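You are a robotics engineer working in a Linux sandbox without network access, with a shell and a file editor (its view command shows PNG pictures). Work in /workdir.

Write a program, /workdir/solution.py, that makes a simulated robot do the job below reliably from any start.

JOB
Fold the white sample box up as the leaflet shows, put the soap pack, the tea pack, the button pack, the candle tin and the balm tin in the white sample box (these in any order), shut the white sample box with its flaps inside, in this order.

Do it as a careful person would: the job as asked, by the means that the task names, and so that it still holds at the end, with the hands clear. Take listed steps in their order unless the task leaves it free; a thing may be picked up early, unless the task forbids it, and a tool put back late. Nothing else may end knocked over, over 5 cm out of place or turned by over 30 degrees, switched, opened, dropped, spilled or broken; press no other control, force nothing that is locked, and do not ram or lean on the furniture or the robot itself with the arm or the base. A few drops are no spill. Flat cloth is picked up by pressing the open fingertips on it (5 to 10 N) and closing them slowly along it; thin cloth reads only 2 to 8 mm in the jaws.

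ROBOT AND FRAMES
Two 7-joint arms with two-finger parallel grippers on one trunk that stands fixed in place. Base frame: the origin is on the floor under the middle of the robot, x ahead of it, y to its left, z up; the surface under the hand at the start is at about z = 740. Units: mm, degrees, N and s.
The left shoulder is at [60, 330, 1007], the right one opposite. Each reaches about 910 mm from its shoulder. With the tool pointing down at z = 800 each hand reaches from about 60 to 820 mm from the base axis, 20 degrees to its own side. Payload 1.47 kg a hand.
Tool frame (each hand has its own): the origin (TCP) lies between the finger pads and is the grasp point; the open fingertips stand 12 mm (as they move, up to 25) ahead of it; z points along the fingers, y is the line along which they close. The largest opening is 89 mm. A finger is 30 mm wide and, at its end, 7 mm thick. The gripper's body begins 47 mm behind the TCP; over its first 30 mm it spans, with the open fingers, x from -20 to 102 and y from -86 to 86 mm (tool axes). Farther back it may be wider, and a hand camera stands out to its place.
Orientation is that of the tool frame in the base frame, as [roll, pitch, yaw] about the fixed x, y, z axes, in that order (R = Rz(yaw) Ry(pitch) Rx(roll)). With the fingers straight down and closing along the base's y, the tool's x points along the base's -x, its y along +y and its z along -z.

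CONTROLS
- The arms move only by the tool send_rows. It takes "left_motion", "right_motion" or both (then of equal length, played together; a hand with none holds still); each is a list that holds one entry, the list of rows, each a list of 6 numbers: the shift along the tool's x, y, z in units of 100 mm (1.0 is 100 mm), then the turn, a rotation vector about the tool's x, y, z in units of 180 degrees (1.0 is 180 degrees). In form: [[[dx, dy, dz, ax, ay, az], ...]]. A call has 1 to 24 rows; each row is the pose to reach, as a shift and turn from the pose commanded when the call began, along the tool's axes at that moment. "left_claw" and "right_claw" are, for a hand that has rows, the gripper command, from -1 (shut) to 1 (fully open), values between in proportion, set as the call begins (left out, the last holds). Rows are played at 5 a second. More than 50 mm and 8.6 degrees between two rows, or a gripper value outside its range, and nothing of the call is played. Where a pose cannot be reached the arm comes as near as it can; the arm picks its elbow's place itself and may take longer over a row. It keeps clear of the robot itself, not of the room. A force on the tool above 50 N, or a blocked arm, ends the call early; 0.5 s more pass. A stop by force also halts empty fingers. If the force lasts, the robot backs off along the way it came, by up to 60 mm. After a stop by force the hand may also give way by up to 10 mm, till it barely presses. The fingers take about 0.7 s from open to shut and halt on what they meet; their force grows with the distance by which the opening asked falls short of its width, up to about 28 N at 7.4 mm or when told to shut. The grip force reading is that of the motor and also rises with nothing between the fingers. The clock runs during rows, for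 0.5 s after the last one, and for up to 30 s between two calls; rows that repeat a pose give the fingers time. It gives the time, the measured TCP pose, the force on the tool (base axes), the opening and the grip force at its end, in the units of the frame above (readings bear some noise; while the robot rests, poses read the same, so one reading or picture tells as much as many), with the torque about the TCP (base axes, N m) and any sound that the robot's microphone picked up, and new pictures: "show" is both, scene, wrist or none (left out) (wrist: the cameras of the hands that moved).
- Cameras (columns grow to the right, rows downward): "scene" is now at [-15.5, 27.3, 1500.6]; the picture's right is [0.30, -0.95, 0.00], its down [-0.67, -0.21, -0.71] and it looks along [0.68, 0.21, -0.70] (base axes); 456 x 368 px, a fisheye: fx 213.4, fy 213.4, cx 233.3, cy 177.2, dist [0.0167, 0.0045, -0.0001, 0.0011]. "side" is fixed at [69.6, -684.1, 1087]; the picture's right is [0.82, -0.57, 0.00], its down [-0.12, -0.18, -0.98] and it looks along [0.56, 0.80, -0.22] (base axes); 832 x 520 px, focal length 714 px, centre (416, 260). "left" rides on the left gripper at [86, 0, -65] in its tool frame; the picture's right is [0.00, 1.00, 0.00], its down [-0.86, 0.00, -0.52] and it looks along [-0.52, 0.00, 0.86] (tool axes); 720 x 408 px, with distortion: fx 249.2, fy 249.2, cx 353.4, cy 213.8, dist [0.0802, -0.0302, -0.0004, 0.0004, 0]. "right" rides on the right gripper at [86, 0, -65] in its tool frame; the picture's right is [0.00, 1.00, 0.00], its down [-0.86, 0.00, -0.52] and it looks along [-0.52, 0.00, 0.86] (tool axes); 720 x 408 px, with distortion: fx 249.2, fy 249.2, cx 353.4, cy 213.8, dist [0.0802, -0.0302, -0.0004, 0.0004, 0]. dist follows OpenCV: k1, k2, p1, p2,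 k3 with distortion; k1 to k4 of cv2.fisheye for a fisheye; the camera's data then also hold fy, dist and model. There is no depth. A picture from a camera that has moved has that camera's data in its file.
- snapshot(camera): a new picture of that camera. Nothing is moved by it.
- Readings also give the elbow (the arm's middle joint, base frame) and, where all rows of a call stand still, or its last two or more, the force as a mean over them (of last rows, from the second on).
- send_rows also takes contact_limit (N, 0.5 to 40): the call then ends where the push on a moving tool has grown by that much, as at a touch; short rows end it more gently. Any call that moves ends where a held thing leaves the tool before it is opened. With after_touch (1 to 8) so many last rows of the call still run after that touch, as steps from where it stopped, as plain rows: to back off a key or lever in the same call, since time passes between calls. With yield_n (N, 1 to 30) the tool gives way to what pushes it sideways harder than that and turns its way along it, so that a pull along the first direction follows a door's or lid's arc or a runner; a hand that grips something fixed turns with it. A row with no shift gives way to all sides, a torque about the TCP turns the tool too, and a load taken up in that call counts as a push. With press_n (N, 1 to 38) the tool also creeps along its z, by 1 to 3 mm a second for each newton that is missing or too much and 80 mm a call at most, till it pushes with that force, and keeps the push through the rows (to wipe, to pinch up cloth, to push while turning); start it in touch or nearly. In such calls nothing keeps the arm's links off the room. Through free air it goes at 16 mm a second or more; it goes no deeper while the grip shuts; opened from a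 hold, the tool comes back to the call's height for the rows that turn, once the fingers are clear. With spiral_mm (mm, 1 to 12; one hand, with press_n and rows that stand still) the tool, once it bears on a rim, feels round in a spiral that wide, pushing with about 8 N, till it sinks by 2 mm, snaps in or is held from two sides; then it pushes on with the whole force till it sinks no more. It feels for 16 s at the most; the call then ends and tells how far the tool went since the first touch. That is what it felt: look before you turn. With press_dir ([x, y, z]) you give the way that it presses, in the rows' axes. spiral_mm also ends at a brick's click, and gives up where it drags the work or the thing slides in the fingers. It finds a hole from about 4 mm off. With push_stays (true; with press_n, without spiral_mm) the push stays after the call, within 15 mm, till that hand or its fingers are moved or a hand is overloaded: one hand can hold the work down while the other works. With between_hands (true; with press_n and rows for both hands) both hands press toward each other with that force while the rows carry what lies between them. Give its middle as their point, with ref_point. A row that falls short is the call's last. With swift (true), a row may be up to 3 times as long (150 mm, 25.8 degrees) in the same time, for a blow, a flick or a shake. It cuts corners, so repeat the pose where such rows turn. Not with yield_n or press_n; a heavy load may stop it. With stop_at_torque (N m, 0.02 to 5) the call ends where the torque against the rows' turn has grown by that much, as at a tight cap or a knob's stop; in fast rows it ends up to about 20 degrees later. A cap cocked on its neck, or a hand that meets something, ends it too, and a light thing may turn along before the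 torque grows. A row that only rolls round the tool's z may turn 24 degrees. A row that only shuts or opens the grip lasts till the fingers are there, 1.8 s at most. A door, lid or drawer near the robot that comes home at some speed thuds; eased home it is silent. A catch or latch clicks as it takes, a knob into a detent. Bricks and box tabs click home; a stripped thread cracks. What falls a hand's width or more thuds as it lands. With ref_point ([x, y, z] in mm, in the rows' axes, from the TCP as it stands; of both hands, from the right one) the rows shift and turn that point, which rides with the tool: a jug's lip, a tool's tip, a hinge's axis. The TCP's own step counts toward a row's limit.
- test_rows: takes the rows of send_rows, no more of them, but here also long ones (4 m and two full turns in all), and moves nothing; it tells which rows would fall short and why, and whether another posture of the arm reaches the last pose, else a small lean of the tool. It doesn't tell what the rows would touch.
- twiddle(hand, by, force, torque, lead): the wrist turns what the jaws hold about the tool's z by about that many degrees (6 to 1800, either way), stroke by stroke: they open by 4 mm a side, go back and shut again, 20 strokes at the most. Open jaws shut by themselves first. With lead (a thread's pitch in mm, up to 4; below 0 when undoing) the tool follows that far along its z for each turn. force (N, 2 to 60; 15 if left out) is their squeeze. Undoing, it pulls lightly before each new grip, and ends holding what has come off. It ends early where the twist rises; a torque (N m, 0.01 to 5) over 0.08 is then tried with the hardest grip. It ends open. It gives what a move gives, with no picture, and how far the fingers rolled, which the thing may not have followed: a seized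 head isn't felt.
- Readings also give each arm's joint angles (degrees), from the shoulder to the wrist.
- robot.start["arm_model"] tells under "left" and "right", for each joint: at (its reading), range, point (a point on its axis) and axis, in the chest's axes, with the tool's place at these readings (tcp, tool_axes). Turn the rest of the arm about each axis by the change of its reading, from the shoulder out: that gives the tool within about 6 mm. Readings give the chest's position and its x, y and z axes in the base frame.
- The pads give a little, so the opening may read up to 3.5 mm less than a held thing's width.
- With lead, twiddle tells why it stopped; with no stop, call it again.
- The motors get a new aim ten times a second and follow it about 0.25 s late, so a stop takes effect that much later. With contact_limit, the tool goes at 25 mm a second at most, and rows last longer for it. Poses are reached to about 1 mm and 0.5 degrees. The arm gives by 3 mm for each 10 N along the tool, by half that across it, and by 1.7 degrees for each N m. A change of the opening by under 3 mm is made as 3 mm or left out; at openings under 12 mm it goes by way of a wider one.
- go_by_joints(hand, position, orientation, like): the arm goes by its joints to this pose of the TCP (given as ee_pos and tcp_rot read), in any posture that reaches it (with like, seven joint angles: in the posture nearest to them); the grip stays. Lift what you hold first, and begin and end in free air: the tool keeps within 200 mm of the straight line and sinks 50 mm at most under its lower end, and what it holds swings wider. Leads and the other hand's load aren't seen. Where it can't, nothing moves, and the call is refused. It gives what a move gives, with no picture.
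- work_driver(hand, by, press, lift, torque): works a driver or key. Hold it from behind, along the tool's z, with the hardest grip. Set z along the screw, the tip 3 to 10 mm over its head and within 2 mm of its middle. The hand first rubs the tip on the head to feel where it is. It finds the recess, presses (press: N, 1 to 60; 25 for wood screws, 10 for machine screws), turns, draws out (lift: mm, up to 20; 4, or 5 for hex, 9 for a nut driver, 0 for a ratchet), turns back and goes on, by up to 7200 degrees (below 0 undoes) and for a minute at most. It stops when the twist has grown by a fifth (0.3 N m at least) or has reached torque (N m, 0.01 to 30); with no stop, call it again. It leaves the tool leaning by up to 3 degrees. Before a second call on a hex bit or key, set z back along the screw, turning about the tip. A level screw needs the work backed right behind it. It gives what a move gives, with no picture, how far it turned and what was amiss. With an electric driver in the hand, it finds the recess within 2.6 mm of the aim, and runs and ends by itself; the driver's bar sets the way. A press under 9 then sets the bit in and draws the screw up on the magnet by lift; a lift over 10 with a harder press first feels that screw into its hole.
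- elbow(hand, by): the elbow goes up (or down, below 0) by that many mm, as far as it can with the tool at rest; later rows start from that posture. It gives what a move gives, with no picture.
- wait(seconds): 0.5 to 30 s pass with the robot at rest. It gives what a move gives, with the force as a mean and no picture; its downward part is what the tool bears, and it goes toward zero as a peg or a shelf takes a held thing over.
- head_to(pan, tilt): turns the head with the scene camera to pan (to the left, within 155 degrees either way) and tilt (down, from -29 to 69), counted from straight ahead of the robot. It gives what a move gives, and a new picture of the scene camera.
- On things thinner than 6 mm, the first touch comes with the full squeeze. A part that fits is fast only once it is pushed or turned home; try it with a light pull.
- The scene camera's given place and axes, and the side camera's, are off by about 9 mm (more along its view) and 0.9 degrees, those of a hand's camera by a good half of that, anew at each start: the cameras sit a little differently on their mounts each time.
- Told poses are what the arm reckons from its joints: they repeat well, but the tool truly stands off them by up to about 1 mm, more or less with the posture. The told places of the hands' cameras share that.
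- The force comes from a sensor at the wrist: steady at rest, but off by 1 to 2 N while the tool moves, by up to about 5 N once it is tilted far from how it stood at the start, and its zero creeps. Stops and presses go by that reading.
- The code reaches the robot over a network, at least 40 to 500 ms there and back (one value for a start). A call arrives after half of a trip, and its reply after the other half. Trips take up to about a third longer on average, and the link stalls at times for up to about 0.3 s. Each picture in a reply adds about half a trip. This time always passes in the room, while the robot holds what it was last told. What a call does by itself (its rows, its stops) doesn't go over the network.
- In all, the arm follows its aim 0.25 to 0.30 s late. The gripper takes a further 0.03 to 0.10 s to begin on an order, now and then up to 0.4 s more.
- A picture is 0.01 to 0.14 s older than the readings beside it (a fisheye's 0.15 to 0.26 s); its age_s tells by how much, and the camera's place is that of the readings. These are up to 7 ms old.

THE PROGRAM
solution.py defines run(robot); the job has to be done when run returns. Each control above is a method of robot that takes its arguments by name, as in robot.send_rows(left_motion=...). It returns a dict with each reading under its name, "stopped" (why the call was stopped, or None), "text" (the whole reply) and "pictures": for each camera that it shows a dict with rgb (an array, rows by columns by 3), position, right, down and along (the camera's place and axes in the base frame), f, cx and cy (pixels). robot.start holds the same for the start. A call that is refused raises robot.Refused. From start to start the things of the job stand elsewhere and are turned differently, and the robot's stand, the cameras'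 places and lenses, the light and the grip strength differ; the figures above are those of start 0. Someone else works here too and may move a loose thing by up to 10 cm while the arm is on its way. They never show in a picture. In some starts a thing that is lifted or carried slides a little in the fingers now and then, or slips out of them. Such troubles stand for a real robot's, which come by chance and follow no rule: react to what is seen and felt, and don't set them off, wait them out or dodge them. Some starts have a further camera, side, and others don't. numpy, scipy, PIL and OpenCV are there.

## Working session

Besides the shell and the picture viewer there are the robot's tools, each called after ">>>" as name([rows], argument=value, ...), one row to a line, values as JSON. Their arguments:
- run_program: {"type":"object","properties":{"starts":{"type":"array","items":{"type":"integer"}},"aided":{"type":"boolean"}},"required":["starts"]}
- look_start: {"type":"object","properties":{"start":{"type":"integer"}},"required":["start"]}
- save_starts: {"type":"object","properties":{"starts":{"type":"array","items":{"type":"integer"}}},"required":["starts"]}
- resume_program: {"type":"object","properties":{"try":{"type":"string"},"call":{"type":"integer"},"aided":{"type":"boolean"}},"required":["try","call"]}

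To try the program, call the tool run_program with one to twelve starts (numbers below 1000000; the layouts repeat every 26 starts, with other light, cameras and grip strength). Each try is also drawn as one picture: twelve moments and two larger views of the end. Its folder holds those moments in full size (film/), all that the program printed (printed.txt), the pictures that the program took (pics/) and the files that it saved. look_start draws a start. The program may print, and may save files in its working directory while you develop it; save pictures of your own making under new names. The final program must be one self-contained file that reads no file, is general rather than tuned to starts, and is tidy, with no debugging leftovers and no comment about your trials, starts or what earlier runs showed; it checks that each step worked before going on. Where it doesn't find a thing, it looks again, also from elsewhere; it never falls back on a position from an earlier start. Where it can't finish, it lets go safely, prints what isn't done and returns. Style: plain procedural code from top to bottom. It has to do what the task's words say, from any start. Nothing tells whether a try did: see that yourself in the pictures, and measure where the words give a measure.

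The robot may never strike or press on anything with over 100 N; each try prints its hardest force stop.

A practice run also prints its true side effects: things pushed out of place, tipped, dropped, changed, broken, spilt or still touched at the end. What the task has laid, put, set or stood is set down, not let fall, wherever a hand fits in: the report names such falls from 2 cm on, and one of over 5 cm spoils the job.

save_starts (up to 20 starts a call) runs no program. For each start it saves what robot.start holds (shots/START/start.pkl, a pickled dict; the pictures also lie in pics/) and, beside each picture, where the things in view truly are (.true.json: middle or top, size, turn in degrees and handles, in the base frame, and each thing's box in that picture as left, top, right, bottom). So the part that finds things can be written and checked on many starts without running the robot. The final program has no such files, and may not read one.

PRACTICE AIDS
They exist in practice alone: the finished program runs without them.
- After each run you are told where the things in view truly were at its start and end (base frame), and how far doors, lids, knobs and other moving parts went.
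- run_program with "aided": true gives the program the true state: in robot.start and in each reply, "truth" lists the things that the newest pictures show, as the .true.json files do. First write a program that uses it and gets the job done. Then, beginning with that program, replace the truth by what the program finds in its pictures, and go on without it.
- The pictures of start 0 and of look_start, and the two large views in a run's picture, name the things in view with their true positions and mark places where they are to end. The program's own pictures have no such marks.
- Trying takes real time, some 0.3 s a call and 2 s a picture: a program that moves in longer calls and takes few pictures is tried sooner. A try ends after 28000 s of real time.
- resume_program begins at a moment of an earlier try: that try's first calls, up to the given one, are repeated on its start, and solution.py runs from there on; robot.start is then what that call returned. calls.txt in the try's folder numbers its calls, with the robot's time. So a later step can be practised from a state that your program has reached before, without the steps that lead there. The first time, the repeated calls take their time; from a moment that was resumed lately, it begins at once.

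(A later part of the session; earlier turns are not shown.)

View /workdir/v/left0.png

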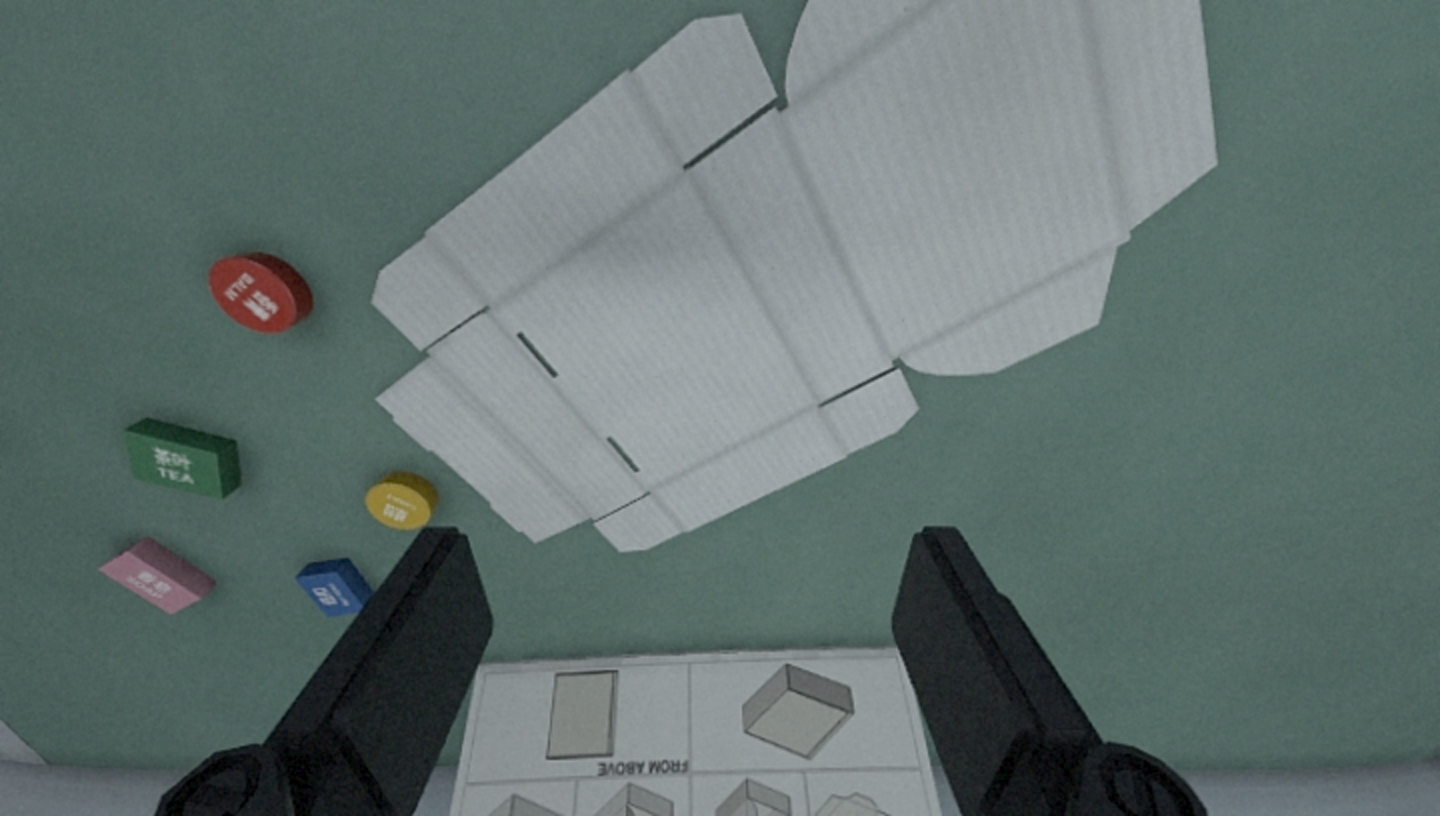

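View /workdir/v/leaf0.png

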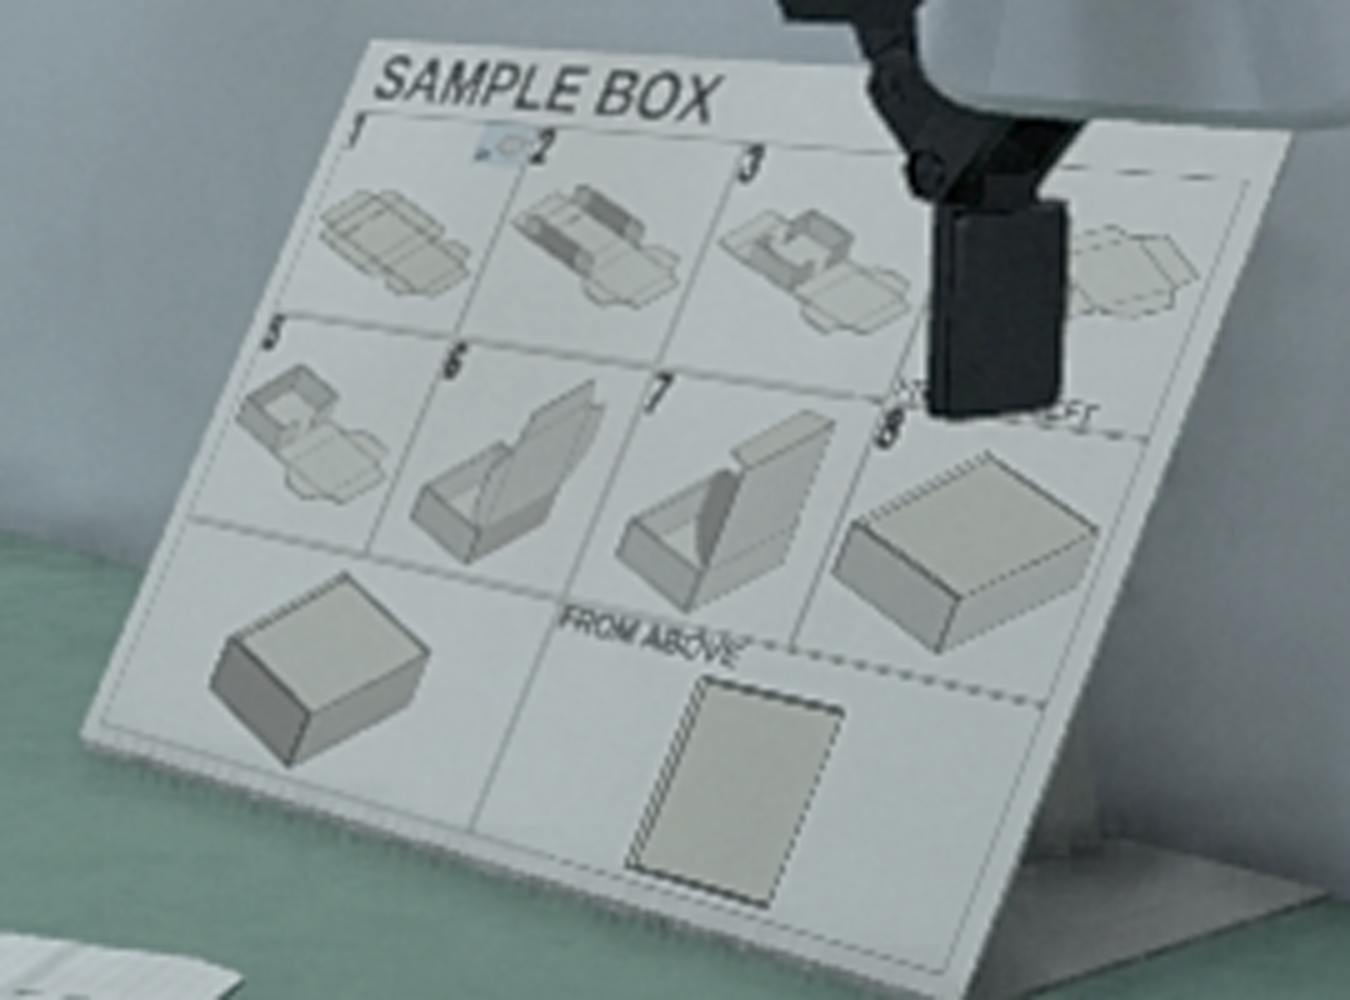

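```bash
cd /workdir; python3 -c "
import json,glob,pickle
for s in range(26):
    T={}
    for f in glob.glob(f'shots/{s}/pics/*.true.json'):
        for t in json.load(open(f))['things']: T[t['name']]=t
    d=pickle.load(open(f'shots/{s}/start.pkl','rb'))
    b=T['white sample box']
    print(s,b['centre'],b['size'],b['yaw'],T.get('white sample box inside',{}).get('size'),len(T),list(d['pictures']),d['left_ee_pos'],d['right_ee_pos'],d['chest position'],d['head pan, tilt'])
    print('    ',[(k,v['centre'],v['size'],v['yaw']) for k,v in T.items() if 'box' not in k])
"
python3 -c "
import cv2, numpy as np
ims=[]
for s in range(26):
    im=cv2.imread(f'shots/{s}/pics/000_scene.png')[60:320,80:420]
    im=np.clip((im/255.)**0.8*255*1.1,0,255).astype('uint8')
    cv2.putText(im,str(s),(5,20),0,0.7,(0,255,255),2)
    ims.append(im)
while len(ims)<30: ims.append(np.zeros_like(ims[0]))
cv2.imwrite('v/all.png',np.vstack([np.hstack(ims[i*5:i*5+5]) for i in range(6)]))
"
```

```text
0 [523.0, 194.0, 741.0] [173.0, 153.0, 3.0] 32.0 [146.0, 116.0] 16 ['scene', 'right', 'left', 'side'] [469.2, 220.6, 994.2] [583.3, -287.3, 990.3] [0.0, -0.1, 1006.9] [17.5, 44.6]
     [('soap pack', [717.0, -232.0, 749.0], [62.0, 40.0, 18.0], 29.0), ('tea pack', [599.0, -151.0, 749.0], [56.0, 44.0, 18.0], 70.0), ('button pack', [734.0, -95.0, 748.0], [50.0, 36.0, 17.0], -170.0), ('candle tin', [638.0, -11.0, 749.0], [45.0, 45.0, 18.0], -125.0), ('balm tin', [478.0, -43.0, 749.0], [45.0, 45.0, 18.0], -56.0)]
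1 [481.0, 86.0, 741.0] [173.0, 153.0, 3.0] 37.0 [146.0, 116.0] 16 ['scene', 'right', 'left', 'side'] [450.3, 108.3, 1020.6] [502.9, -322.5, 981.4] [-0.1, -0.1, 1006.9] [14.9, 39.9]
     [('soap pack', [500.0, -311.0, 749.0], [62.0, 40.0, 18.0], 89.0), ('tea pack', [569.0, -201.0, 749.0], [56.0, 44.0, 18.0], 1.0), ('button pack', [488.0, -161.0, 748.0], [50.0, 36.0, 17.0], 42.0), ('candle tin', [693.0, -176.0, 749.0], [45.0, 45.0, 18.0], -100.0), ('balm tin', [339.0, -158.0, 749.0], [45.0, 45.0, 18.0], -31.0)]
2 [526.0, 308.0, 741.0] [173.0, 153.0, 3.0] 76.0 [146.0, 116.0] 15 ['scene', 'right', 'left', 'side'] [405.6, 222.7, 1042.3] [500.4, -600.1, 1007.4] [-0.1, -0.0, 1007.2] [17.4, 26.9]
     [('soap pack', [533.0, 99.0, 749.0], [62.0, 40.0, 18.0], 114.0), ('tea pack', [625.0, -1.0, 749.0], [56.0, 44.0, 18.0], -108.0), ('button pack', [730.0, 57.0, 748.0], [50.0, 36.0, 17.0], 46.0), ('candle tin', [731.0, -41.0, 749.0], [45.0, 45.0, 18.0], 116.0), ('balm tin', [840.0, -19.0, 749.0], [45.0, 45.0, 18.0], 24.0), ('cap rail', [644.0, -767.0, 749.0], [190.0, 31.0, 18.0], -180.0), ('long strip', [644.0, -833.0, 779.0], [205.0, 3.0, 62.0], -180.0)]
3 [539.0, 283.0, 741.0] [173.0, 153.0, 3.0] 17.0 [146.0, 116.0] 16 ['scene', 'right', 'left', 'side'] [413.8, 206.1, 1066.6] [482.2, -104.8, 1031.9] [0.0, 0.0, 1006.9] [-0.5, 46.2]
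     [('soap pack', [488.0, -35.0, 749.0], [62.0, 40.0, 18.0], 130.0), ('tea pack', [567.0, 32.0, 749.0], [56.0, 44.0, 18.0], 94.0), ('button pack', [523.0, -159.0, 748.0], [50.0, 36.0, 17.0], -22.0), ('candle tin', [724.0, 69.0, 749.0], [45.0, 45.0, 18.0], 140.0), ('balm tin', [640.0, -55.0, 749.0], [45.0, 45.0, 18.0], -164.0)]
4 [613.0, 259.0, 741.0] [173.0, 153.0, 3.0] -2.0 [146.0, 116.0] 15 ['scene', 'right', 'left', 'side'] [414.2, 206.6, 1081.5] [371.0, -126.6, 1071.3] [-0.1, -0.0, 1007.1] [13.4, 43.8]
     [('soap pack', [567.0, -116.0, 749.0], [62.0, 40.0, 18.0], -28.0), ('tea pack', [455.0, -172.0, 749.0], [56.0, 44.0, 18.0], 81.0), ('button pack', [583.0, -210.0, 748.0], [50.0, 36.0, 17.0], -110.0), ('candle tin', [657.0, -116.0, 749.0], [45.0, 45.0, 18.0], 23.0), ('balm tin', [656.0, -7.0, 749.0], [45.0, 45.0, 18.0], 13.0)]
5 [531.0, 154.0, 741.0] [173.0, 153.0, 3.0] 108.0 [146.0, 116.0] 16 ['scene', 'right', 'left', 'side'] [494.3, 137.9, 973.8] [399.4, -234.4, 1039.8] [-0.0, 0.1, 1006.9] [1.2, 45.2]
     [('soap pack', [646.0, -57.0, 749.0], [62.0, 40.0, 18.0], -172.0), ('tea pack', [596.0, -143.0, 749.0], [56.0, 44.0, 18.0], 158.0), ('button pack', [511.0, -82.0, 748.0], [50.0, 36.0, 17.0], -158.0), ('candle tin', [501.0, -165.0, 749.0], [45.0, 45.0, 18.0], -128.0), ('balm tin', [681.0, -164.0, 749.0], [45.0, 45.0, 18.0], 131.0)]
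6 [603.0, 156.0, 741.0] [173.0, 153.0, 3.0] -3.0 [146.0, 116.0] 16 ['scene', 'right', 'left', 'side'] [435.2, 157.1, 1034.9] [435.5, -156.5, 1047.2] [-0.1, -0.1, 1006.9] [10.3, 59.9]
     [('soap pack', [458.0, -56.0, 749.0], [62.0, 40.0, 18.0], -125.0), ('tea pack', [448.0, -176.0, 749.0], [56.0, 44.0, 18.0], 64.0), ('button pack', [740.0, -81.0, 748.0], [50.0, 36.0, 17.0], -57.0), ('candle tin', [592.0, -233.0, 749.0], [45.0, 45.0, 18.0], 3.0), ('balm tin', [584.0, -97.0, 749.0], [45.0, 45.0, 18.0], -87.0)]
7 [595.0, 222.0, 741.0] [173.0, 153.0, 3.0] 11.0 [146.0, 116.0] 16 ['scene', 'right', 'left', 'side'] [432.8, 162.8, 1051.2] [589.5, -215.3, 987.3] [0.2, 0.0, 1007.1] [17.2, 53.2]
     [('soap pack', [522.0, -216.0, 749.0], [62.0, 40.0, 18.0], -23.0), ('tea pack', [744.0, -138.0, 749.0], [56.0, 44.0, 18.0], 117.0), ('button pack', [601.0, -28.0, 748.0], [50.0, 36.0, 17.0], -116.0), ('candle tin', [718.0, -13.0, 749.0], [45.0, 45.0, 18.0], -86.0), ('balm tin', [634.0, -198.0, 749.0], [45.0, 45.0, 18.0], -6.0)]
8 [548.0, 175.0, 741.0] [173.0, 153.0, 3.0] 103.0 [146.0, 116.0] 16 ['scene', 'right', 'left', 'side'] [448.7, 113.3, 980.5] [422.7, -189.0, 1045.8] [0.1, 0.1, 1007.0] [-17.9, 60.4]
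     [('soap pack', [593.0, -64.0, 749.0], [62.0, 40.0, 18.0], 115.0), ('tea pack', [664.0, -14.0, 749.0], [56.0, 44.0, 18.0], 91.0), ('button pack', [688.0, -111.0, 748.0], [50.0, 36.0, 17.0], 172.0), ('candle tin', [647.0, -259.0, 749.0], [45.0, 45.0, 18.0], -101.0), ('balm tin', [572.0, -194.0, 749.0], [45.0, 45.0, 18.0], 14.0)]
9 [518.0, 163.0, 741.0] [173.0, 153.0, 3.0] 64.0 [146.0, 116.0] 16 ['scene', 'right', 'left', 'side'] [376.1, 108.8, 1081.8] [534.8, -239.2, 973.5] [-0.2, 0.0, 1007.2] [-22.8, 34.4]
     [('soap pack', [719.0, -222.0, 749.0], [62.0, 40.0, 18.0], 110.0), ('tea pack', [461.0, -155.0, 749.0], [56.0, 44.0, 18.0], 119.0), ('button pack', [798.0, -128.0, 748.0], [50.0, 36.0, 17.0], 56.0), ('candle tin', [672.0, -130.0, 749.0], [45.0, 45.0, 18.0], -166.0), ('balm tin', [550.0, -227.0, 749.0], [45.0, 45.0, 18.0], 48.0)]
10 [628.0, 168.0, 741.0] [173.0, 153.0, 3.0] 2.0 [146.0, 116.0] 16 ['scene', 'right', 'left', 'side'] [442.8, 134.9, 1004.1] [559.1, -326.7, 974.7] [-0.0, -0.2, 1007.0] [-24.4, 39.7]
     [('soap pack', [575.0, -106.0, 749.0], [62.0, 40.0, 18.0], -172.0), ('tea pack', [785.0, -136.0, 749.0], [56.0, 44.0, 18.0], 125.0), ('button pack', [669.0, -118.0, 748.0], [50.0, 36.0, 17.0], 119.0), ('candle tin', [871.0, -163.0, 749.0], [45.0, 45.0, 18.0], -139.0), ('balm tin', [611.0, -195.0, 749.0], [45.0, 45.0, 18.0], 92.0)]
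11 [520.0, 192.0, 741.0] [173.0, 153.0, 3.0] 68.0 [146.0, 116.0] 16 ['scene', 'right', 'left', 'side'] [416.2, 202.1, 1037.7] [433.4, -161.9, 1023.1] [-0.1, 0.1, 1007.1] [2.9, 51.6]
     [('soap pack', [701.0, -16.0, 749.0], [62.0, 40.0, 18.0], 176.0), ('tea pack', [396.0, -119.0, 749.0], [56.0, 44.0, 18.0], 26.0), ('button pack', [701.0, -120.0, 748.0], [50.0, 36.0, 17.0], -9.0), ('candle tin', [546.0, -59.0, 749.0], [45.0, 45.0, 18.0], 73.0), ('balm tin', [475.0, -40.0, 749.0], [45.0, 45.0, 18.0], 104.0)]
12 [534.0, 253.0, 741.0] [173.0, 153.0, 3.0] 178.0 [146.0, 116.0] 16 ['scene', 'right', 'left', 'side'] [430.1, 171.0, 1017.6] [398.6, -234.8, 1056.9] [-0.1, -0.1, 1007.0] [3.2, 50.5]
     [('soap pack', [481.0, -228.0, 749.0], [62.0, 40.0, 18.0], -32.0), ('tea pack', [437.0, -138.0, 749.0], [56.0, 44.0, 18.0], -43.0), ('button pack', [608.0, -148.0, 748.0], [50.0, 36.0, 17.0], -73.0), ('candle tin', [691.0, -184.0, 749.0], [45.0, 45.0, 18.0], 137.0), ('balm tin', [751.0, -89.0, 749.0], [45.0, 45.0, 18.0], -25.0)]
13 [572.0, 226.0, 741.0] [173.0, 153.0, 3.0] 23.0 [146.0, 116.0] 16 ['scene', 'right', 'left', 'side'] [428.7, 173.8, 1053.3] [558.6, -291.2, 1006.8] [0.0, 0.1, 1007.1] [-15.2, 61.1]
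     [('soap pack', [571.0, -132.0, 749.0], [62.0, 40.0, 18.0], -89.0), ('tea pack', [385.0, -4.0, 749.0], [56.0, 44.0, 18.0], 68.0), ('button pack', [723.0, -194.0, 748.0], [50.0, 36.0, 17.0], 101.0), ('candle tin', [442.0, -200.0, 749.0], [45.0, 45.0, 18.0], 79.0), ('balm tin', [685.0, -106.0, 749.0], [45.0, 45.0, 18.0], -69.0)]
14 [556.0, 205.0, 741.0] [173.0, 153.0, 3.0] 22.0 [146.0, 116.0] 16 ['scene', 'right', 'left', 'side'] [437.9, 149.6, 1067.0] [572.3, -236.4, 977.1] [0.0, -0.2, 1007.0] [12.5, 37.1]
     [('soap pack', [476.0, -149.0, 749.0], [62.0, 40.0, 18.0], -93.0), ('tea pack', [551.0, -76.0, 749.0], [56.0, 44.0, 18.0], -80.0), ('button pack', [422.0, -25.0, 748.0], [50.0, 36.0, 17.0], -128.0), ('candle tin', [785.0, -98.0, 749.0], [45.0, 45.0, 18.0], -62.0), ('balm tin', [370.0, -113.0, 749.0], [45.0, 45.0, 18.0], 70.0)]
15 [492.0, 57.0, 741.0] [173.0, 153.0, 3.0] 69.0 [146.0, 116.0] 16 ['scene', 'right', 'left', 'side'] [438.1, 148.6, 1021.8] [400.3, -232.4, 1083.1] [-0.2, 0.1, 1007.0] [-12.0, 54.0]
     [('soap pack', [739.0, -103.0, 749.0], [62.0, 40.0, 18.0], -47.0), ('tea pack', [492.0, -211.0, 749.0], [56.0, 44.0, 18.0], -173.0), ('button pack', [691.0, -318.0, 748.0], [50.0, 36.0, 17.0], -99.0), ('candle tin', [449.0, -125.0, 749.0], [45.0, 45.0, 18.0], 82.0), ('balm tin', [621.0, -138.0, 749.0], [45.0, 45.0, 18.0], -5.0)]
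16 [522.0, 226.0, 741.0] [173.0, 153.0, 3.0] 71.0 [146.0, 116.0] 16 ['scene', 'right', 'left', 'side'] [389.9, 249.8, 1081.9] [498.3, -190.6, 980.3] [0.0, -0.1, 1007.0] [28.3, 40.4]
     [('soap pack', [562.0, -31.0, 749.0], [62.0, 40.0, 18.0], 84.0), ('tea pack', [442.0, -53.0, 749.0], [56.0, 44.0, 18.0], 34.0), ('button pack', [729.0, -140.0, 748.0], [50.0, 36.0, 17.0], 12.0), ('candle tin', [708.0, 10.0, 749.0], [45.0, 45.0, 18.0], 114.0), ('balm tin', [575.0, -137.0, 749.0], [45.0, 45.0, 18.0], 24.0)]
17 [512.0, 49.0, 741.0] [173.0, 153.0, 3.0] 124.0 [146.0, 116.0] 16 ['scene', 'right', 'left', 'side'] [373.4, 117.3, 1082.0] [538.6, -313.9, 995.8] [0.1, -0.2, 1006.9] [2.8, 53.2]
     [('soap pack', [468.0, -284.0, 749.0], [62.0, 40.0, 18.0], -82.0), ('tea pack', [658.0, -243.0, 749.0], [56.0, 44.0, 18.0], -82.0), ('button pack', [744.0, -45.0, 748.0], [50.0, 36.0, 17.0], -98.0), ('candle tin', [620.0, -132.0, 749.0], [45.0, 45.0, 18.0], -68.0), ('balm tin', [538.0, -200.0, 749.0], [45.0, 45.0, 18.0], -10.0)]
18 [491.0, 38.0, 741.0] [173.0, 153.0, 3.0] -40.0 [146.0, 116.0] 16 ['scene', 'right', 'left', 'side'] [451.9, 98.7, 1048.9] [393.6, -300.9, 1068.7] [-0.0, 0.0, 1007.1] [-1.8, 46.3]
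     [('soap pack', [433.0, -183.0, 749.0], [62.0, 40.0, 18.0], -141.0), ('tea pack', [479.0, -310.0, 749.0], [56.0, 44.0, 18.0], -139.0), ('button pack', [763.0, -80.0, 748.0], [50.0, 36.0, 17.0], -161.0), ('candle tin', [593.0, -217.0, 749.0], [45.0, 45.0, 18.0], 36.0), ('balm tin', [681.0, -173.0, 749.0], [45.0, 45.0, 18.0], 55.0)]
19 [512.0, 206.0, 741.0] [173.0, 153.0, 3.0] 79.0 [146.0, 116.0] 16 ['scene', 'right', 'left', 'side'] [489.6, 212.3, 990.2] [445.3, -126.7, 1012.7] [0.0, 0.1, 1007.1] [14.5, 53.3]
     [('soap pack', [614.0, -22.0, 749.0], [62.0, 40.0, 18.0], 106.0), ('tea pack', [721.0, -146.0, 749.0], [56.0, 44.0, 18.0], -15.0), ('button pack', [856.0, -35.0, 748.0], [50.0, 36.0, 17.0], -15.0), ('candle tin', [710.0, 9.0, 749.0], [45.0, 45.0, 18.0], -138.0), ('balm tin', [511.0, -23.0, 749.0], [45.0, 45.0, 18.0], -115.0)]
20 [644.0, 177.0, 741.0] [173.0, 153.0, 3.0] 21.0 [146.0, 116.0] 16 ['scene', 'right', 'left', 'side'] [441.9, 135.2, 1002.8] [595.0, -243.5, 997.6] [-0.3, -0.1, 1007.1] [-11.8, 50.7]
     [('soap pack', [541.0, -59.0, 749.0], [62.0, 40.0, 18.0], -9.0), ('tea pack', [739.0, -214.0, 749.0], [56.0, 44.0, 18.0], 103.0), ('button pack', [777.0, -21.0, 748.0], [50.0, 36.0, 17.0], 60.0), ('candle tin', [733.0, -104.0, 749.0], [45.0, 45.0, 18.0], 44.0), ('balm tin', [639.0, -105.0, 749.0], [45.0, 45.0, 18.0], -160.0)]
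21 [454.0, 133.0, 741.0] [173.0, 153.0, 3.0] 20.0 [146.0, 116.0] 16 ['scene', 'right', 'left', 'side'] [423.1, 187.4, 1066.2] [439.0, -146.8, 1024.2] [-0.1, -0.1, 1006.9] [-5.8, 64.2]
     [('soap pack', [844.0, -119.0, 749.0], [62.0, 40.0, 18.0], -5.0), ('tea pack', [633.0, -15.0, 749.0], [56.0, 44.0, 18.0], -52.0), ('button pack', [807.0, 49.0, 748.0], [50.0, 36.0, 17.0], 71.0), ('candle tin', [589.0, -104.0, 749.0], [45.0, 45.0, 18.0], 157.0), ('balm tin', [720.0, 42.0, 749.0], [45.0, 45.0, 18.0], -170.0)]
22 [576.0, 212.0, 742.0] [173.0, 153.0, 3.0] -20.0 [146.0, 116.0] 16 ['scene', 'right', 'left', 'side'] [490.8, 210.6, 989.4] [421.1, -191.7, 1057.2] [-0.0, -0.1, 1007.0] [-6.1, 59.4]
     [('soap pack', [505.0, -79.0, 749.0], [62.0, 40.0, 18.0], 52.0), ('tea pack', [462.0, -229.0, 749.0], [56.0, 44.0, 18.0], 2.0), ('button pack', [590.0, -180.0, 748.0], [50.0, 36.0, 17.0], -13.0), ('candle tin', [677.0, -170.0, 749.0], [45.0, 45.0, 18.0], -35.0), ('balm tin', [630.0, -75.0, 749.0], [45.0, 45.0, 18.0], 88.0)]
23 [630.0, 327.0, 741.0] [173.0, 153.0, 3.0] -2.0 [146.0, 116.0] 16 ['scene', 'right', 'left', 'side'] [506.3, 401.3, 1079.4] [452.6, -96.8, 1053.1] [0.0, -0.1, 1007.1] [38.4, 45.5]
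     [('soap pack', [554.0, -50.0, 749.0], [62.0, 40.0, 18.0], 7.0), ('tea pack', [517.0, 39.0, 749.0], [56.0, 44.0, 18.0], 47.0), ('button pack', [732.0, -71.0, 748.0], [50.0, 36.0, 17.0], 163.0), ('candle tin', [493.0, 156.0, 749.0], [45.0, 45.0, 18.0], -40.0), ('balm tin', [636.0, 77.0, 749.0], [45.0, 45.0, 18.0], 42.0)]
24 [506.0, 137.0, 741.0] [173.0, 153.0, 3.0] 87.0 [146.0, 116.0] 16 ['scene', 'right', 'left', 'side'] [424.0, 185.0, 1019.5] [418.3, -199.2, 1048.9] [0.0, 0.1, 1007.0] [26.5, 53.6]
     [('soap pack', [679.0, -45.0, 749.0], [62.0, 40.0, 18.0], 53.0), ('tea pack', [696.0, -135.0, 749.0], [56.0, 44.0, 18.0], 176.0), ('button pack', [558.0, -48.0, 748.0], [50.0, 36.0, 17.0], 172.0), ('candle tin', [718.0, -206.0, 749.0], [45.0, 45.0, 18.0], 18.0), ('balm tin', [768.0, 165.0, 749.0], [45.0, 45.0, 18.0], -88.0)]
25 [548.0, 235.0, 741.0] [173.0, 153.0, 3.0] 52.0 [146.0, 116.0] 16 ['scene', 'right', 'left', 'side'] [460.2, 188.0, 1072.3] [574.0, -309.2, 1000.0] [-0.0, -0.0, 1006.9] [-15.8, 48.2]
     [('soap pack', [640.0, -122.0, 749.0], [62.0, 40.0, 18.0], 145.0), ('tea pack', [702.0, -276.0, 749.0], [56.0, 44.0, 18.0], 94.0), ('button pack', [755.0, -52.0, 748.0], [50.0, 36.0, 17.0], -139.0), ('candle tin', [672.0, -39.0, 749.0], [45.0, 45.0, 18.0], 127.0), ('balm tin', [548.0, -148.0, 749.0], [45.0, 45.0, 18.0], -169.0)]
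```

View /workdir/v/all.png

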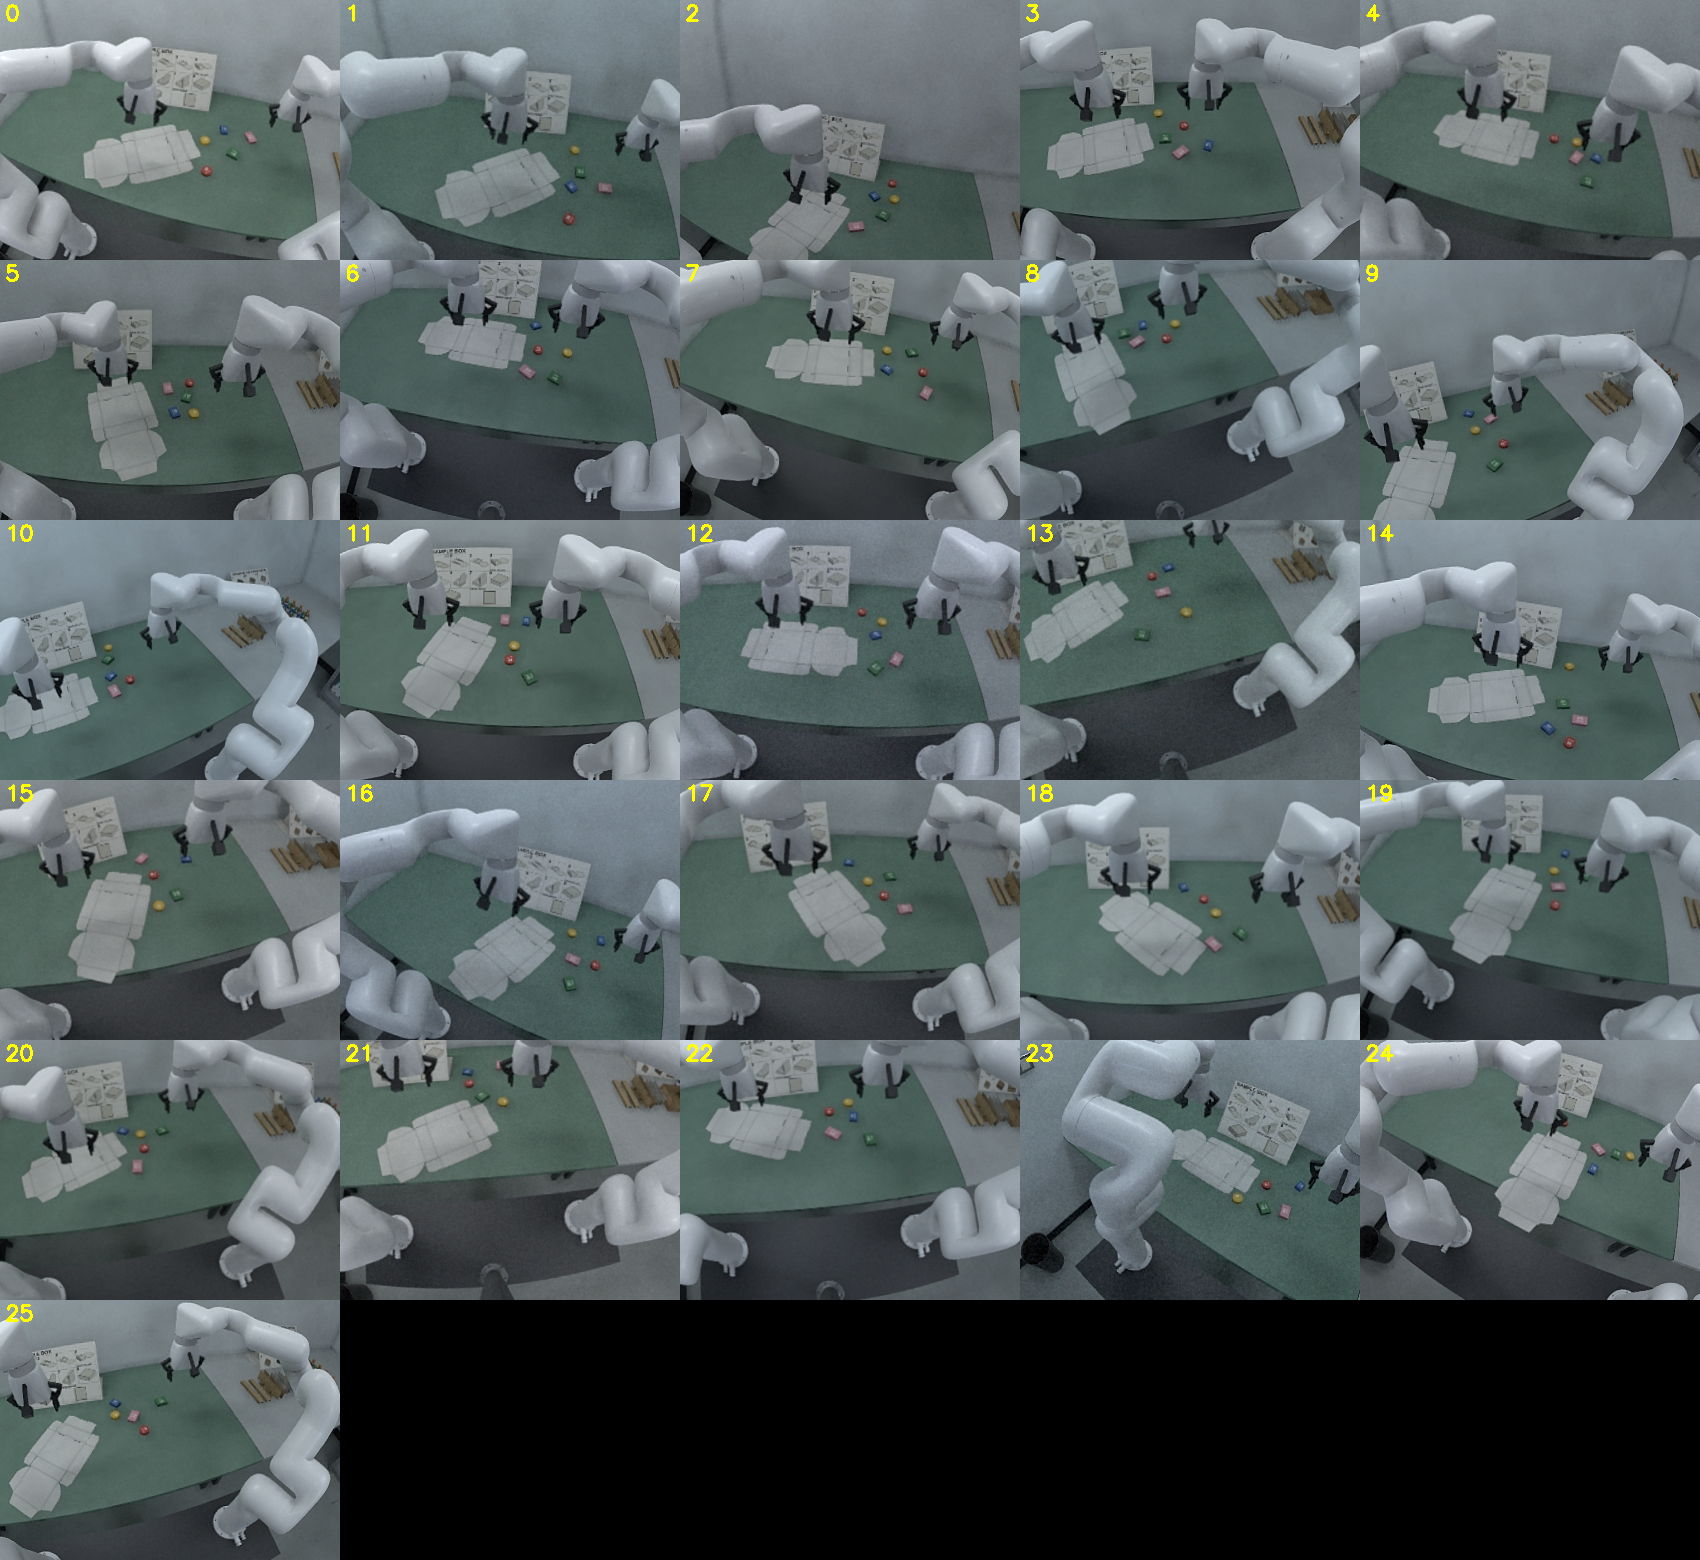

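```bash
mkdir -p /workdir/dev && cd /workdir/dev && cat > lib0.py <<'EOF'
import numpy as np, cv2, json, pickle
from scipy.spatial.transform import Rotation as Rot
np.set_printoptions(precision=1, suppress=True, linewidth=200)
S = {}

def rot_of(rpy): return Rot.from_euler('xyz', rpy, degrees=True).as_matrix()
def rpy_of(R): return Rot.from_matrix(R).as_euler('xyz', degrees=True)
def about(axis, deg):
    a = np.array(axis, float); return Rot.from_rotvec(a/np.linalg.norm(a)*np.radians(deg)).as_matrix()
DOWN = np.diag([-1., 1., -1.])
def note(r):
    S['last'] = r
    if 'truth' in r and r['truth']:
        tr = r['truth']
        S['truth_raw'] = tr
    return r
def measured(h):
    r = S['last']; return np.array(r[h+'_ee_pos'], float), rot_of(r[h+'_tcp_rot'])
def begin(robot):
    S['robot'] = robot; note(robot.start)
    S['cmd'] = {h: measured(h) for h in ('left', 'right')}
def lerp(a, b, t):
    rv = Rot.from_matrix(a[1].T @ b[1]).as_rotvec()
    return a[0] + (b[0]-a[0])*t, a[1] @ Rot.from_rotvec(rv*t).as_matrix()
def gap(a, b):
    return np.linalg.norm(a[0]-b[0]), np.degrees(Rot.from_matrix(a[1].T @ b[1]).magnitude())
def row_of(c, p):
    return [float(v) for v in np.r_[c[1].T @ (p[0]-c[0])/100, Rot.from_matrix(c[1].T @ p[1]).as_rotvec()/np.pi]]
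def play(paths, step=40, turn=8, claw=None, **kw):
    """paths: {hand: [pose,...]} equal length"""
    hands = list(paths); n = len(paths[hands[0]])
    rows = {h: [] for h in hands}; prev = {h: S['cmd'][h] for h in hands}
    for i in range(n):
        k = 1
        for h in hands:
            d, a = gap(prev[h], paths[h][i]); k = max(k, int(np.ceil(d/step)), int(np.ceil(a/turn)))
        for h in hands:
            rows[h] += [lerp(prev[h], paths[h][i], (j+1)/k) for j in range(k)]; prev[h] = paths[h][i]
    N = len(rows[hands[0]]); i = 0
    show = kw.pop('show', None)
    while i < N:
        j = i
        while j < min(N, i+24) and all(gap(S['cmd'][h], rows[h][j])[1] < 170 for h in hands): j += 1
        a = dict(kw)
        for h in hands:
            a[h+'_motion'] = [[row_of(S['cmd'][h], p) for p in rows[h][i:j]]]
            if claw and h in claw: a[h+'_claw'] = float(claw[h])
        if show and j == N: a['show'] = show
        r = note(S['robot'].send_rows(**a))
        for h in hands: S['cmd'][h] = rows[h][j-1]
        if r['stopped']:
            for h in hands: S['cmd'][h] = measured(h)
            print('stopped:', r['stopped'])
            return r
        i = j
    return r
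def move(h, p, R=None, claw=None, **kw):
    if R is None: R = S['cmd'][h][1]
    return play({h: [(np.array(p, float), R)]}, claw=None if claw is None else {h: claw}, **kw)
def snap(cam):
    r = S['robot'].snapshot(camera=cam)
    return r
EOF
cat > e1.py <<'EOF'
def run(robot):
    begin(robot)
    print(robot.start.get('truth'))
    r = move('left', [560, 170, 1000], about([0,1,0], -35) @ DOWN, show='wrist'); print(r['text'])
    r = move('left', [740, 170, 930], about([0,1,0], -35) @ DOWN, show='wrist'); print(r['text'])
    r = move('left', [560, 170, 1000], DOWN, claw=-1, show='both'); print(r['text'])
    R = about([0,0,1], 32) @ about([0,1,0], 31) @ DOWN
    for c in ([523,194,1000],[480,260,1050],[577,107,900],[416,365,930]):
        r = move('left', np.array(c) - R @ [86,0,-65], R, claw=1, show='wrist'); print(r['text'])
    r = snap('side'); print(r.keys(), r['text'])
    print(r.get('truth'))
EOF
cat lib0.py e1.py > ../solution.py
```

```text
(no output)
```

>>> run_program(starts=[0], aided=true)

```text
start 0: the program ran to its end; ended at 15 s after 8 calls; force stops 0; side effects: none; picture: runs/003_start0/film.png
truly, at the start (base frame, mm): white sample box middle [523.0, 194.0, 741.0], turned 32.0 degrees; soap pack middle [717.0, -232.0, 749.0], turned 29.0 degrees; white sample box inside top [522.0, 196.0, 743.0], turned 32.0 degrees; tea pack middle [599.0, -151.0, 749.0], turned 70.0 degrees; button pack middle [734.0, -95.0, 748.0], turned -170.0 degrees; candle tin middle [638.0, -11.0, 749.0], turned -125.0 degrees; balm tin middle [478.0, -43.0, 749.0], turned -56.0 degrees; white sample box back wall middle [468.0, 282.0, 741.0], turned to -0.0 degrees (shut 90.0, open 0.0); white sample box left side middle [427.0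, 134.0, 741.0], turned to -0.0 degrees (shut 90.0, open 0.0); white sample box left back ear middle [373.0, 222.0, 741.0], turned to 0.0 degrees (shut 90.0, open 0.0); white sample box right side middle [619.0, 254.0, 741.0], turned to -0.0 degrees (shut 90.0, open 0.0); white sample box lid middle [416.0, 365.0, 741.0], turned to 0.0 degrees (shut 90.0, open 0.0); white sample box right back ear middle [564.0, 341.0, 741.0], turned to 0.0 degrees (shut 90.0, open 0.0); white sample box front wall middle [577.0, 107.0, 741.0], turned to -0.0 degrees (shut 90.0, open 0.0); white sample box left lid wing middle [328.0, 314.0, 741.0], turned to 0.0 degrees (shut 90.0, open 0.0); white sample box left front ear middle [481.0, 47.0, 741.0], turned to -0.0 degrees (shut 90.0, open 0.0)
truly, at the end (base frame, mm): white sample box middle [523.0, 194.0, 741.0], turned 32.0 degrees; soap pack middle [717.0, -232.0, 749.0], turned 29.0 degrees; white sample box inside top [522.0, 196.0, 743.0], turned 32.0 degrees; tea pack middle [599.0, -151.0, 749.0], turned 70.0 degrees; button pack middle [734.0, -95.0, 748.0], turned -170.0 degrees; candle tin middle [638.0, -11.0, 749.0], turned -125.0 degrees; balm tin middle [478.0, -43.0, 749.0], turned -56.0 degrees; white sample box lid middle [416.0, 365.0, 741.0], turned to 0.0 degrees (shut 90.0, open 0.0); white sample box right lid wing middle [501.0, 422.0, 741.0], turned to 0.0 degrees (shut 90.0, open 0.0); white sample box lid flap middle [367.0, 444.0, 741.0], turned to 0.0 degrees (shut 90.0, open 0.0); white sample box back wall middle [468.0, 282.0, 741.0], turned to -0.0 degrees (shut 90.0, open 0.0); white sample box right back ear middle [564.0, 341.0, 741.0], turned to 0.0 degrees (shut 90.0, open 0.0); white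 sample box left lid wing middle [328.0, 314.0, 741.0], turned to 0.0 degrees (shut 90.0, open 0.0); white sample box left back ear middle [373.0, 222.0, 741.0], turned to 0.0 degrees (shut 90.0, open 0.0); white sample box right side middle [619.0, 254.0, 741.0], turned to -0.0 degrees (shut 90.0, open 0.0); white sample box left side middle [427.0, 134.0, 741.0], turned to -0.0 degrees (shut 90.0, open 0.0)
truly, parts that move: white sample box back wall turns from 90 (shut) to 0 (open) degrees: -0 at the start, -0 to -0 on the way, -0 at the end; white sample box left side turns from 90 (shut) to 0 (open) degrees: -0 at the start, -0 to -0 on the way, -0 at the end; white sample box left back ear turns from 90 (shut) to 0 (open) degrees: 0 at the start, 0 to 0 on the way, 0 at the end; white sample box right side turns from 90 (shut) to 0 (open) degrees: -0 at the start, -0 to -0 on the way, -0 at the end; white sample box lid turns from 90 (shut) to 0 (open) degrees: 0 at the start, 0 to 0 on the way, 0 at the end; white sample box right back ear turns from 90 (shut) to 0 (open) degrees: 0 at the start, 0 to 0 on the way, 0 at the end; white sample box front wall turns from 90 (shut) to 0 (open) degrees: -0 at the start, -0 to -0 on the way, -0 at the end; white sample box left lid wing turns from 90 (shut) to 0 (open) degrees: 0 at the start, 0 to 0 on the way, 0 at the end
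.0, 743.0], 'size': [146.0, 116.0], 'yaw': 32.0}, {'name': 'tea pack', 'centre': [599.0, -151.0, 749.0], 'size': [56.0, 44.0, 18.0], 'yaw': 70.0, 'tilt': 0, 'foot_top_z': [740.0, 758.0]}, {'name': 'button pack', 'centre': [734.0, -95.0, 748.0], 'size': [50.0, 36.0, 17.0], 'yaw': -170.0, 'tilt': 0, 'foot_top_z': [740.0, 757.0]}, {'name': 'candle tin', 'centre': [638.0, -11.0, 749.0], 'size': [45.0, 45.0, 18.0], 'yaw': -125.0, 'tilt': 0, 'foot_top_z': [740.0, 758.0]}, {'name': 'balm tin', 'centre': [478.0, -43.0, 749.0], 'size': [45.0, 45.0, 18.0], 'yaw': -56.0, 'tilt': 0, 'foot_top_z': [740.0, 758.0]}, {'name': 'white sample box lid', 'centre': [416.0, 365.0, 741.0], 'moves': 'turns', 'axis': [0.85, 0.53, 0.0], 'pivot': [454.0, 304.0, 741.0], 'now': 0.0, 'shut_open': [90.0, 0.0]}, {'name': 'white sample box right lid wing', 'centre': [501.0, 422.0, 741.0], 'handles': [[509.0, 441.0, 741.0]], 'moves': 'turns', 'axis': [0.53, -0.85, 0.0], 'pivot': [486.0, 409.0, 741.0], 'now': 0.0, 'shut_open': [90.0, 0.0]}, {'name': 'white sample box lid flap', 'centre': [367.0, 444.0, 741.0], 'handles': [[359.0, 457.0, 741.0]], 'moves': 'turns', 'axis': [0.85, 0.53, 0.0], 'pivot': [379.0, 426.0, 741.0], 'now': 0.0, 'shut_open': [90.0, 0.0]}, {'name': 'white sample box back wall', 'centre': [468.0, 282.0, 741.0], 'moves': 'turns', 'axis': [0.85, 0.53, 0.0], 'pivot': [482.0, 259.0, 741.0], 'now': -0.0, 'shut_open': [90.0, 0.0]}, {'name': 'white sample box right back ear', 'centre': [564.0, 341.0, 741.0], 'handles': [[549.0, 358.0, 741.0]], 'moves': 'turns', 'axis': [0.85, 0.53, 0.0], 'pivot': [581.0, 317.0, 741.0], 'now': 0.0, 'shut_open': [90.0, 0.0]}, {'name': 'white sample box left lid wing', 'centre': [328.0, 314.0, 741.0], 'handles': [[307.0, 316.0, 741.0]], 'moves': 'turns', 'axis': [-0.53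, 0.85, 0.0], 'pivot': [347.0, 322.0, 741.0], 'now': 0.0, 'shut_open': [90.0, 0.0]}, {'name': 'white sample box left back ear', 'centre': [373.0, 222.0, 741.0], 'handles': [[370.0, 246.0, 741.0]], 'moves': 'turns', 'axis': [0.85, 0.53, 0.0], 'pivot': [387.0, 196.0, 741.0], 'now': 0.0, 'shut_open': [90.0, 0.0]}, {'name': 'white sample box right side', 'centre': [619.0, 254.0, 741.0], 'moves': 'turns', 'axis': [0.53, -0.85, 0.0], 'pivot': [596.0, 240.0, 741.0], 'now': -0.0, 'shut_open': [90.0, 0.0]}, {'name': 'white sample box left side', 'centre': [427.0, 134.0, 741.0], 'moves': 'turns', 'axis': [-0.53, 0.85, 0.0], 'pivot': [449.0, 149.0, 741.0], 'now': -0.0, 'shut_open': [90.0, 0.0]}]
```

```bash
cd /workdir/runs/003_start0; ls . pics film; cat calls.txt; grep -v "^\[{" printed.txt | head -60 | cut -c1-300
```

```text
.:
calls.txt
film
film.png
pics
printed.txt
solution.py

film:
00_0s.png
01_0s.png
02_5s.png
03_5s.png
04_5s.png
05_5s.png
06_12s.png
07_12s.png
08_12s.png
09_12s.png
10_15s.png
11_15s.png

pics:
000_left.json
000_left.png
000_right.json
000_right.png
000_scene.json
000_scene.png
000_side.json
000_side.png
001_left.json
001_left.png
002_left.json
002_left.png
003_left.json
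003_left.png
003_scene.json
003_scene.png
004_left.json
004_left.png
005_left.json
005_left.png
006_left.json
006_left.png
008_left.json
008_left.png
009_side.json
009_side.png
1 1.7 s send_rows
2 3.6 s send_rows
3 5.4 s send_rows
4 7.6 s send_rows
5 8.9 s send_rows
6 11.7 s send_rows
7 14.9 s send_rows
8 15.1 s snapshot
time_s: 1.7
left_ee_pos: [560.3, 170.4, 1000.5]
left_tcp_rot: [-180.0, 34.9, 179.9]
left_force: [0.0, -0.3, -0.8]
left_torque: [0.04, -0.07, 0.05]
left_gripper_width: 88.8
left_finger_force: 0.0
left_joint angles: [70.7, -13.3, -49.5, 132.3, -45.5, 29.8, -126.1]
left_elbow: [86.2, 376.0, 1300.1]
right_ee_pos: [583.3, -287.3, 990.3]
right_tcp_rot: [180.0, 0.0, -179.9]
right_force: [0.0, -0.1, 0.1]
right_torque: [0.01, 0.0, 0.0]
right_gripper_width: 88.8
right_finger_force: 0.0
right_joint angles: [-60.7, 36.9, 84.5, 98.9, -37.4, 79.6, -149.7]
right_elbow: [194.1, -460.9, 1238.1]
left joints allow a turn about the tool's z of: [60.0, -310.0]
chest position: [0.0, -0.1, 1006.9]
chest axes: [[1.0, 0.0, 0.0], [0.0, 1.0, 0.0], [0.0, 0.0, 1.0]]
head pan, tilt: [17.5, 44.6]
time_s: 3.6
left_ee_pos: [740.1, 169.9, 929.9]
left_tcp_rot: [179.9, 35.1, 179.8]
left_force: [-0.5, -0.2, -0.5]
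left_torque: [0.03, -0.1, 0.02]
left_gripper_width: 88.8
left_finger_force: 0.1
left_joint angles: [33.3, 29.0, -21.4, 101.0, 1.0, 17.8, -163.5]
left_elbow: [225.1, 243.9, 1239.0]
right_ee_pos: [583.4, -287.3, 990.3]
right_tcp_rot: [180.0, 0.0, -179.9]
right_force: [-0.1, -0.2, -0.1]
right_torque: [0.02, -0.02, 0.01]
right_gripper_width: 88.8
right_finger_force: 0.1
right_joint angles: [-60.7, 36.8, 84.5, 99.0, -37.4, 79.5, -149.7]
right_elbow: [194.1, -460.9, 1238.1]
left joints allow a turn about the tool's z of: [40.0, -360.0]
chest position: [0.1, -0.1, 1006.9]
chest axes: [[1.0, 0.0, 0.0], [0.0, 1.0, 0.0], [0.0, 0.0, 1.0]]
head pan, tilt: [17.5, 44.6]
time_s: 5.4
left_ee_pos: [560.1, 169.7, 1000.6]
left_tcp_rot: [180.0, 0.5, 180.0]
left_force: [-0.1, 0.2, 0.1]
left_torque: [-0.03, -0.01, 0.0]
left_gripper_width: 0.0
left_finger_force: 22.5
left_joint angles: [33.2, 9.5, -16.7, 100.3, 2.7, 70.1, -164.2]
left_elbow: [149.9, 289.1, 1288.1]
right_ee_pos: [583.3, -287.3, 990.3]
right_tcp_rot: [180.0, 0.0, 180.0]
right_force: [-0.1, 0.0, 0.0]
right_torque: [0.0, -0.01, 0.01]
right_gripper_width: 88.8
right_finger_force: 0.1
right_joint angles: [-60.7, 36.9, 84.5, 98.9, -37.4, 79.6, -149.7]
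right_elbow: [194.1, -460.9, 1238.1]
left joints allow a turn about the tool's z of: [10.0, -360.0]
```

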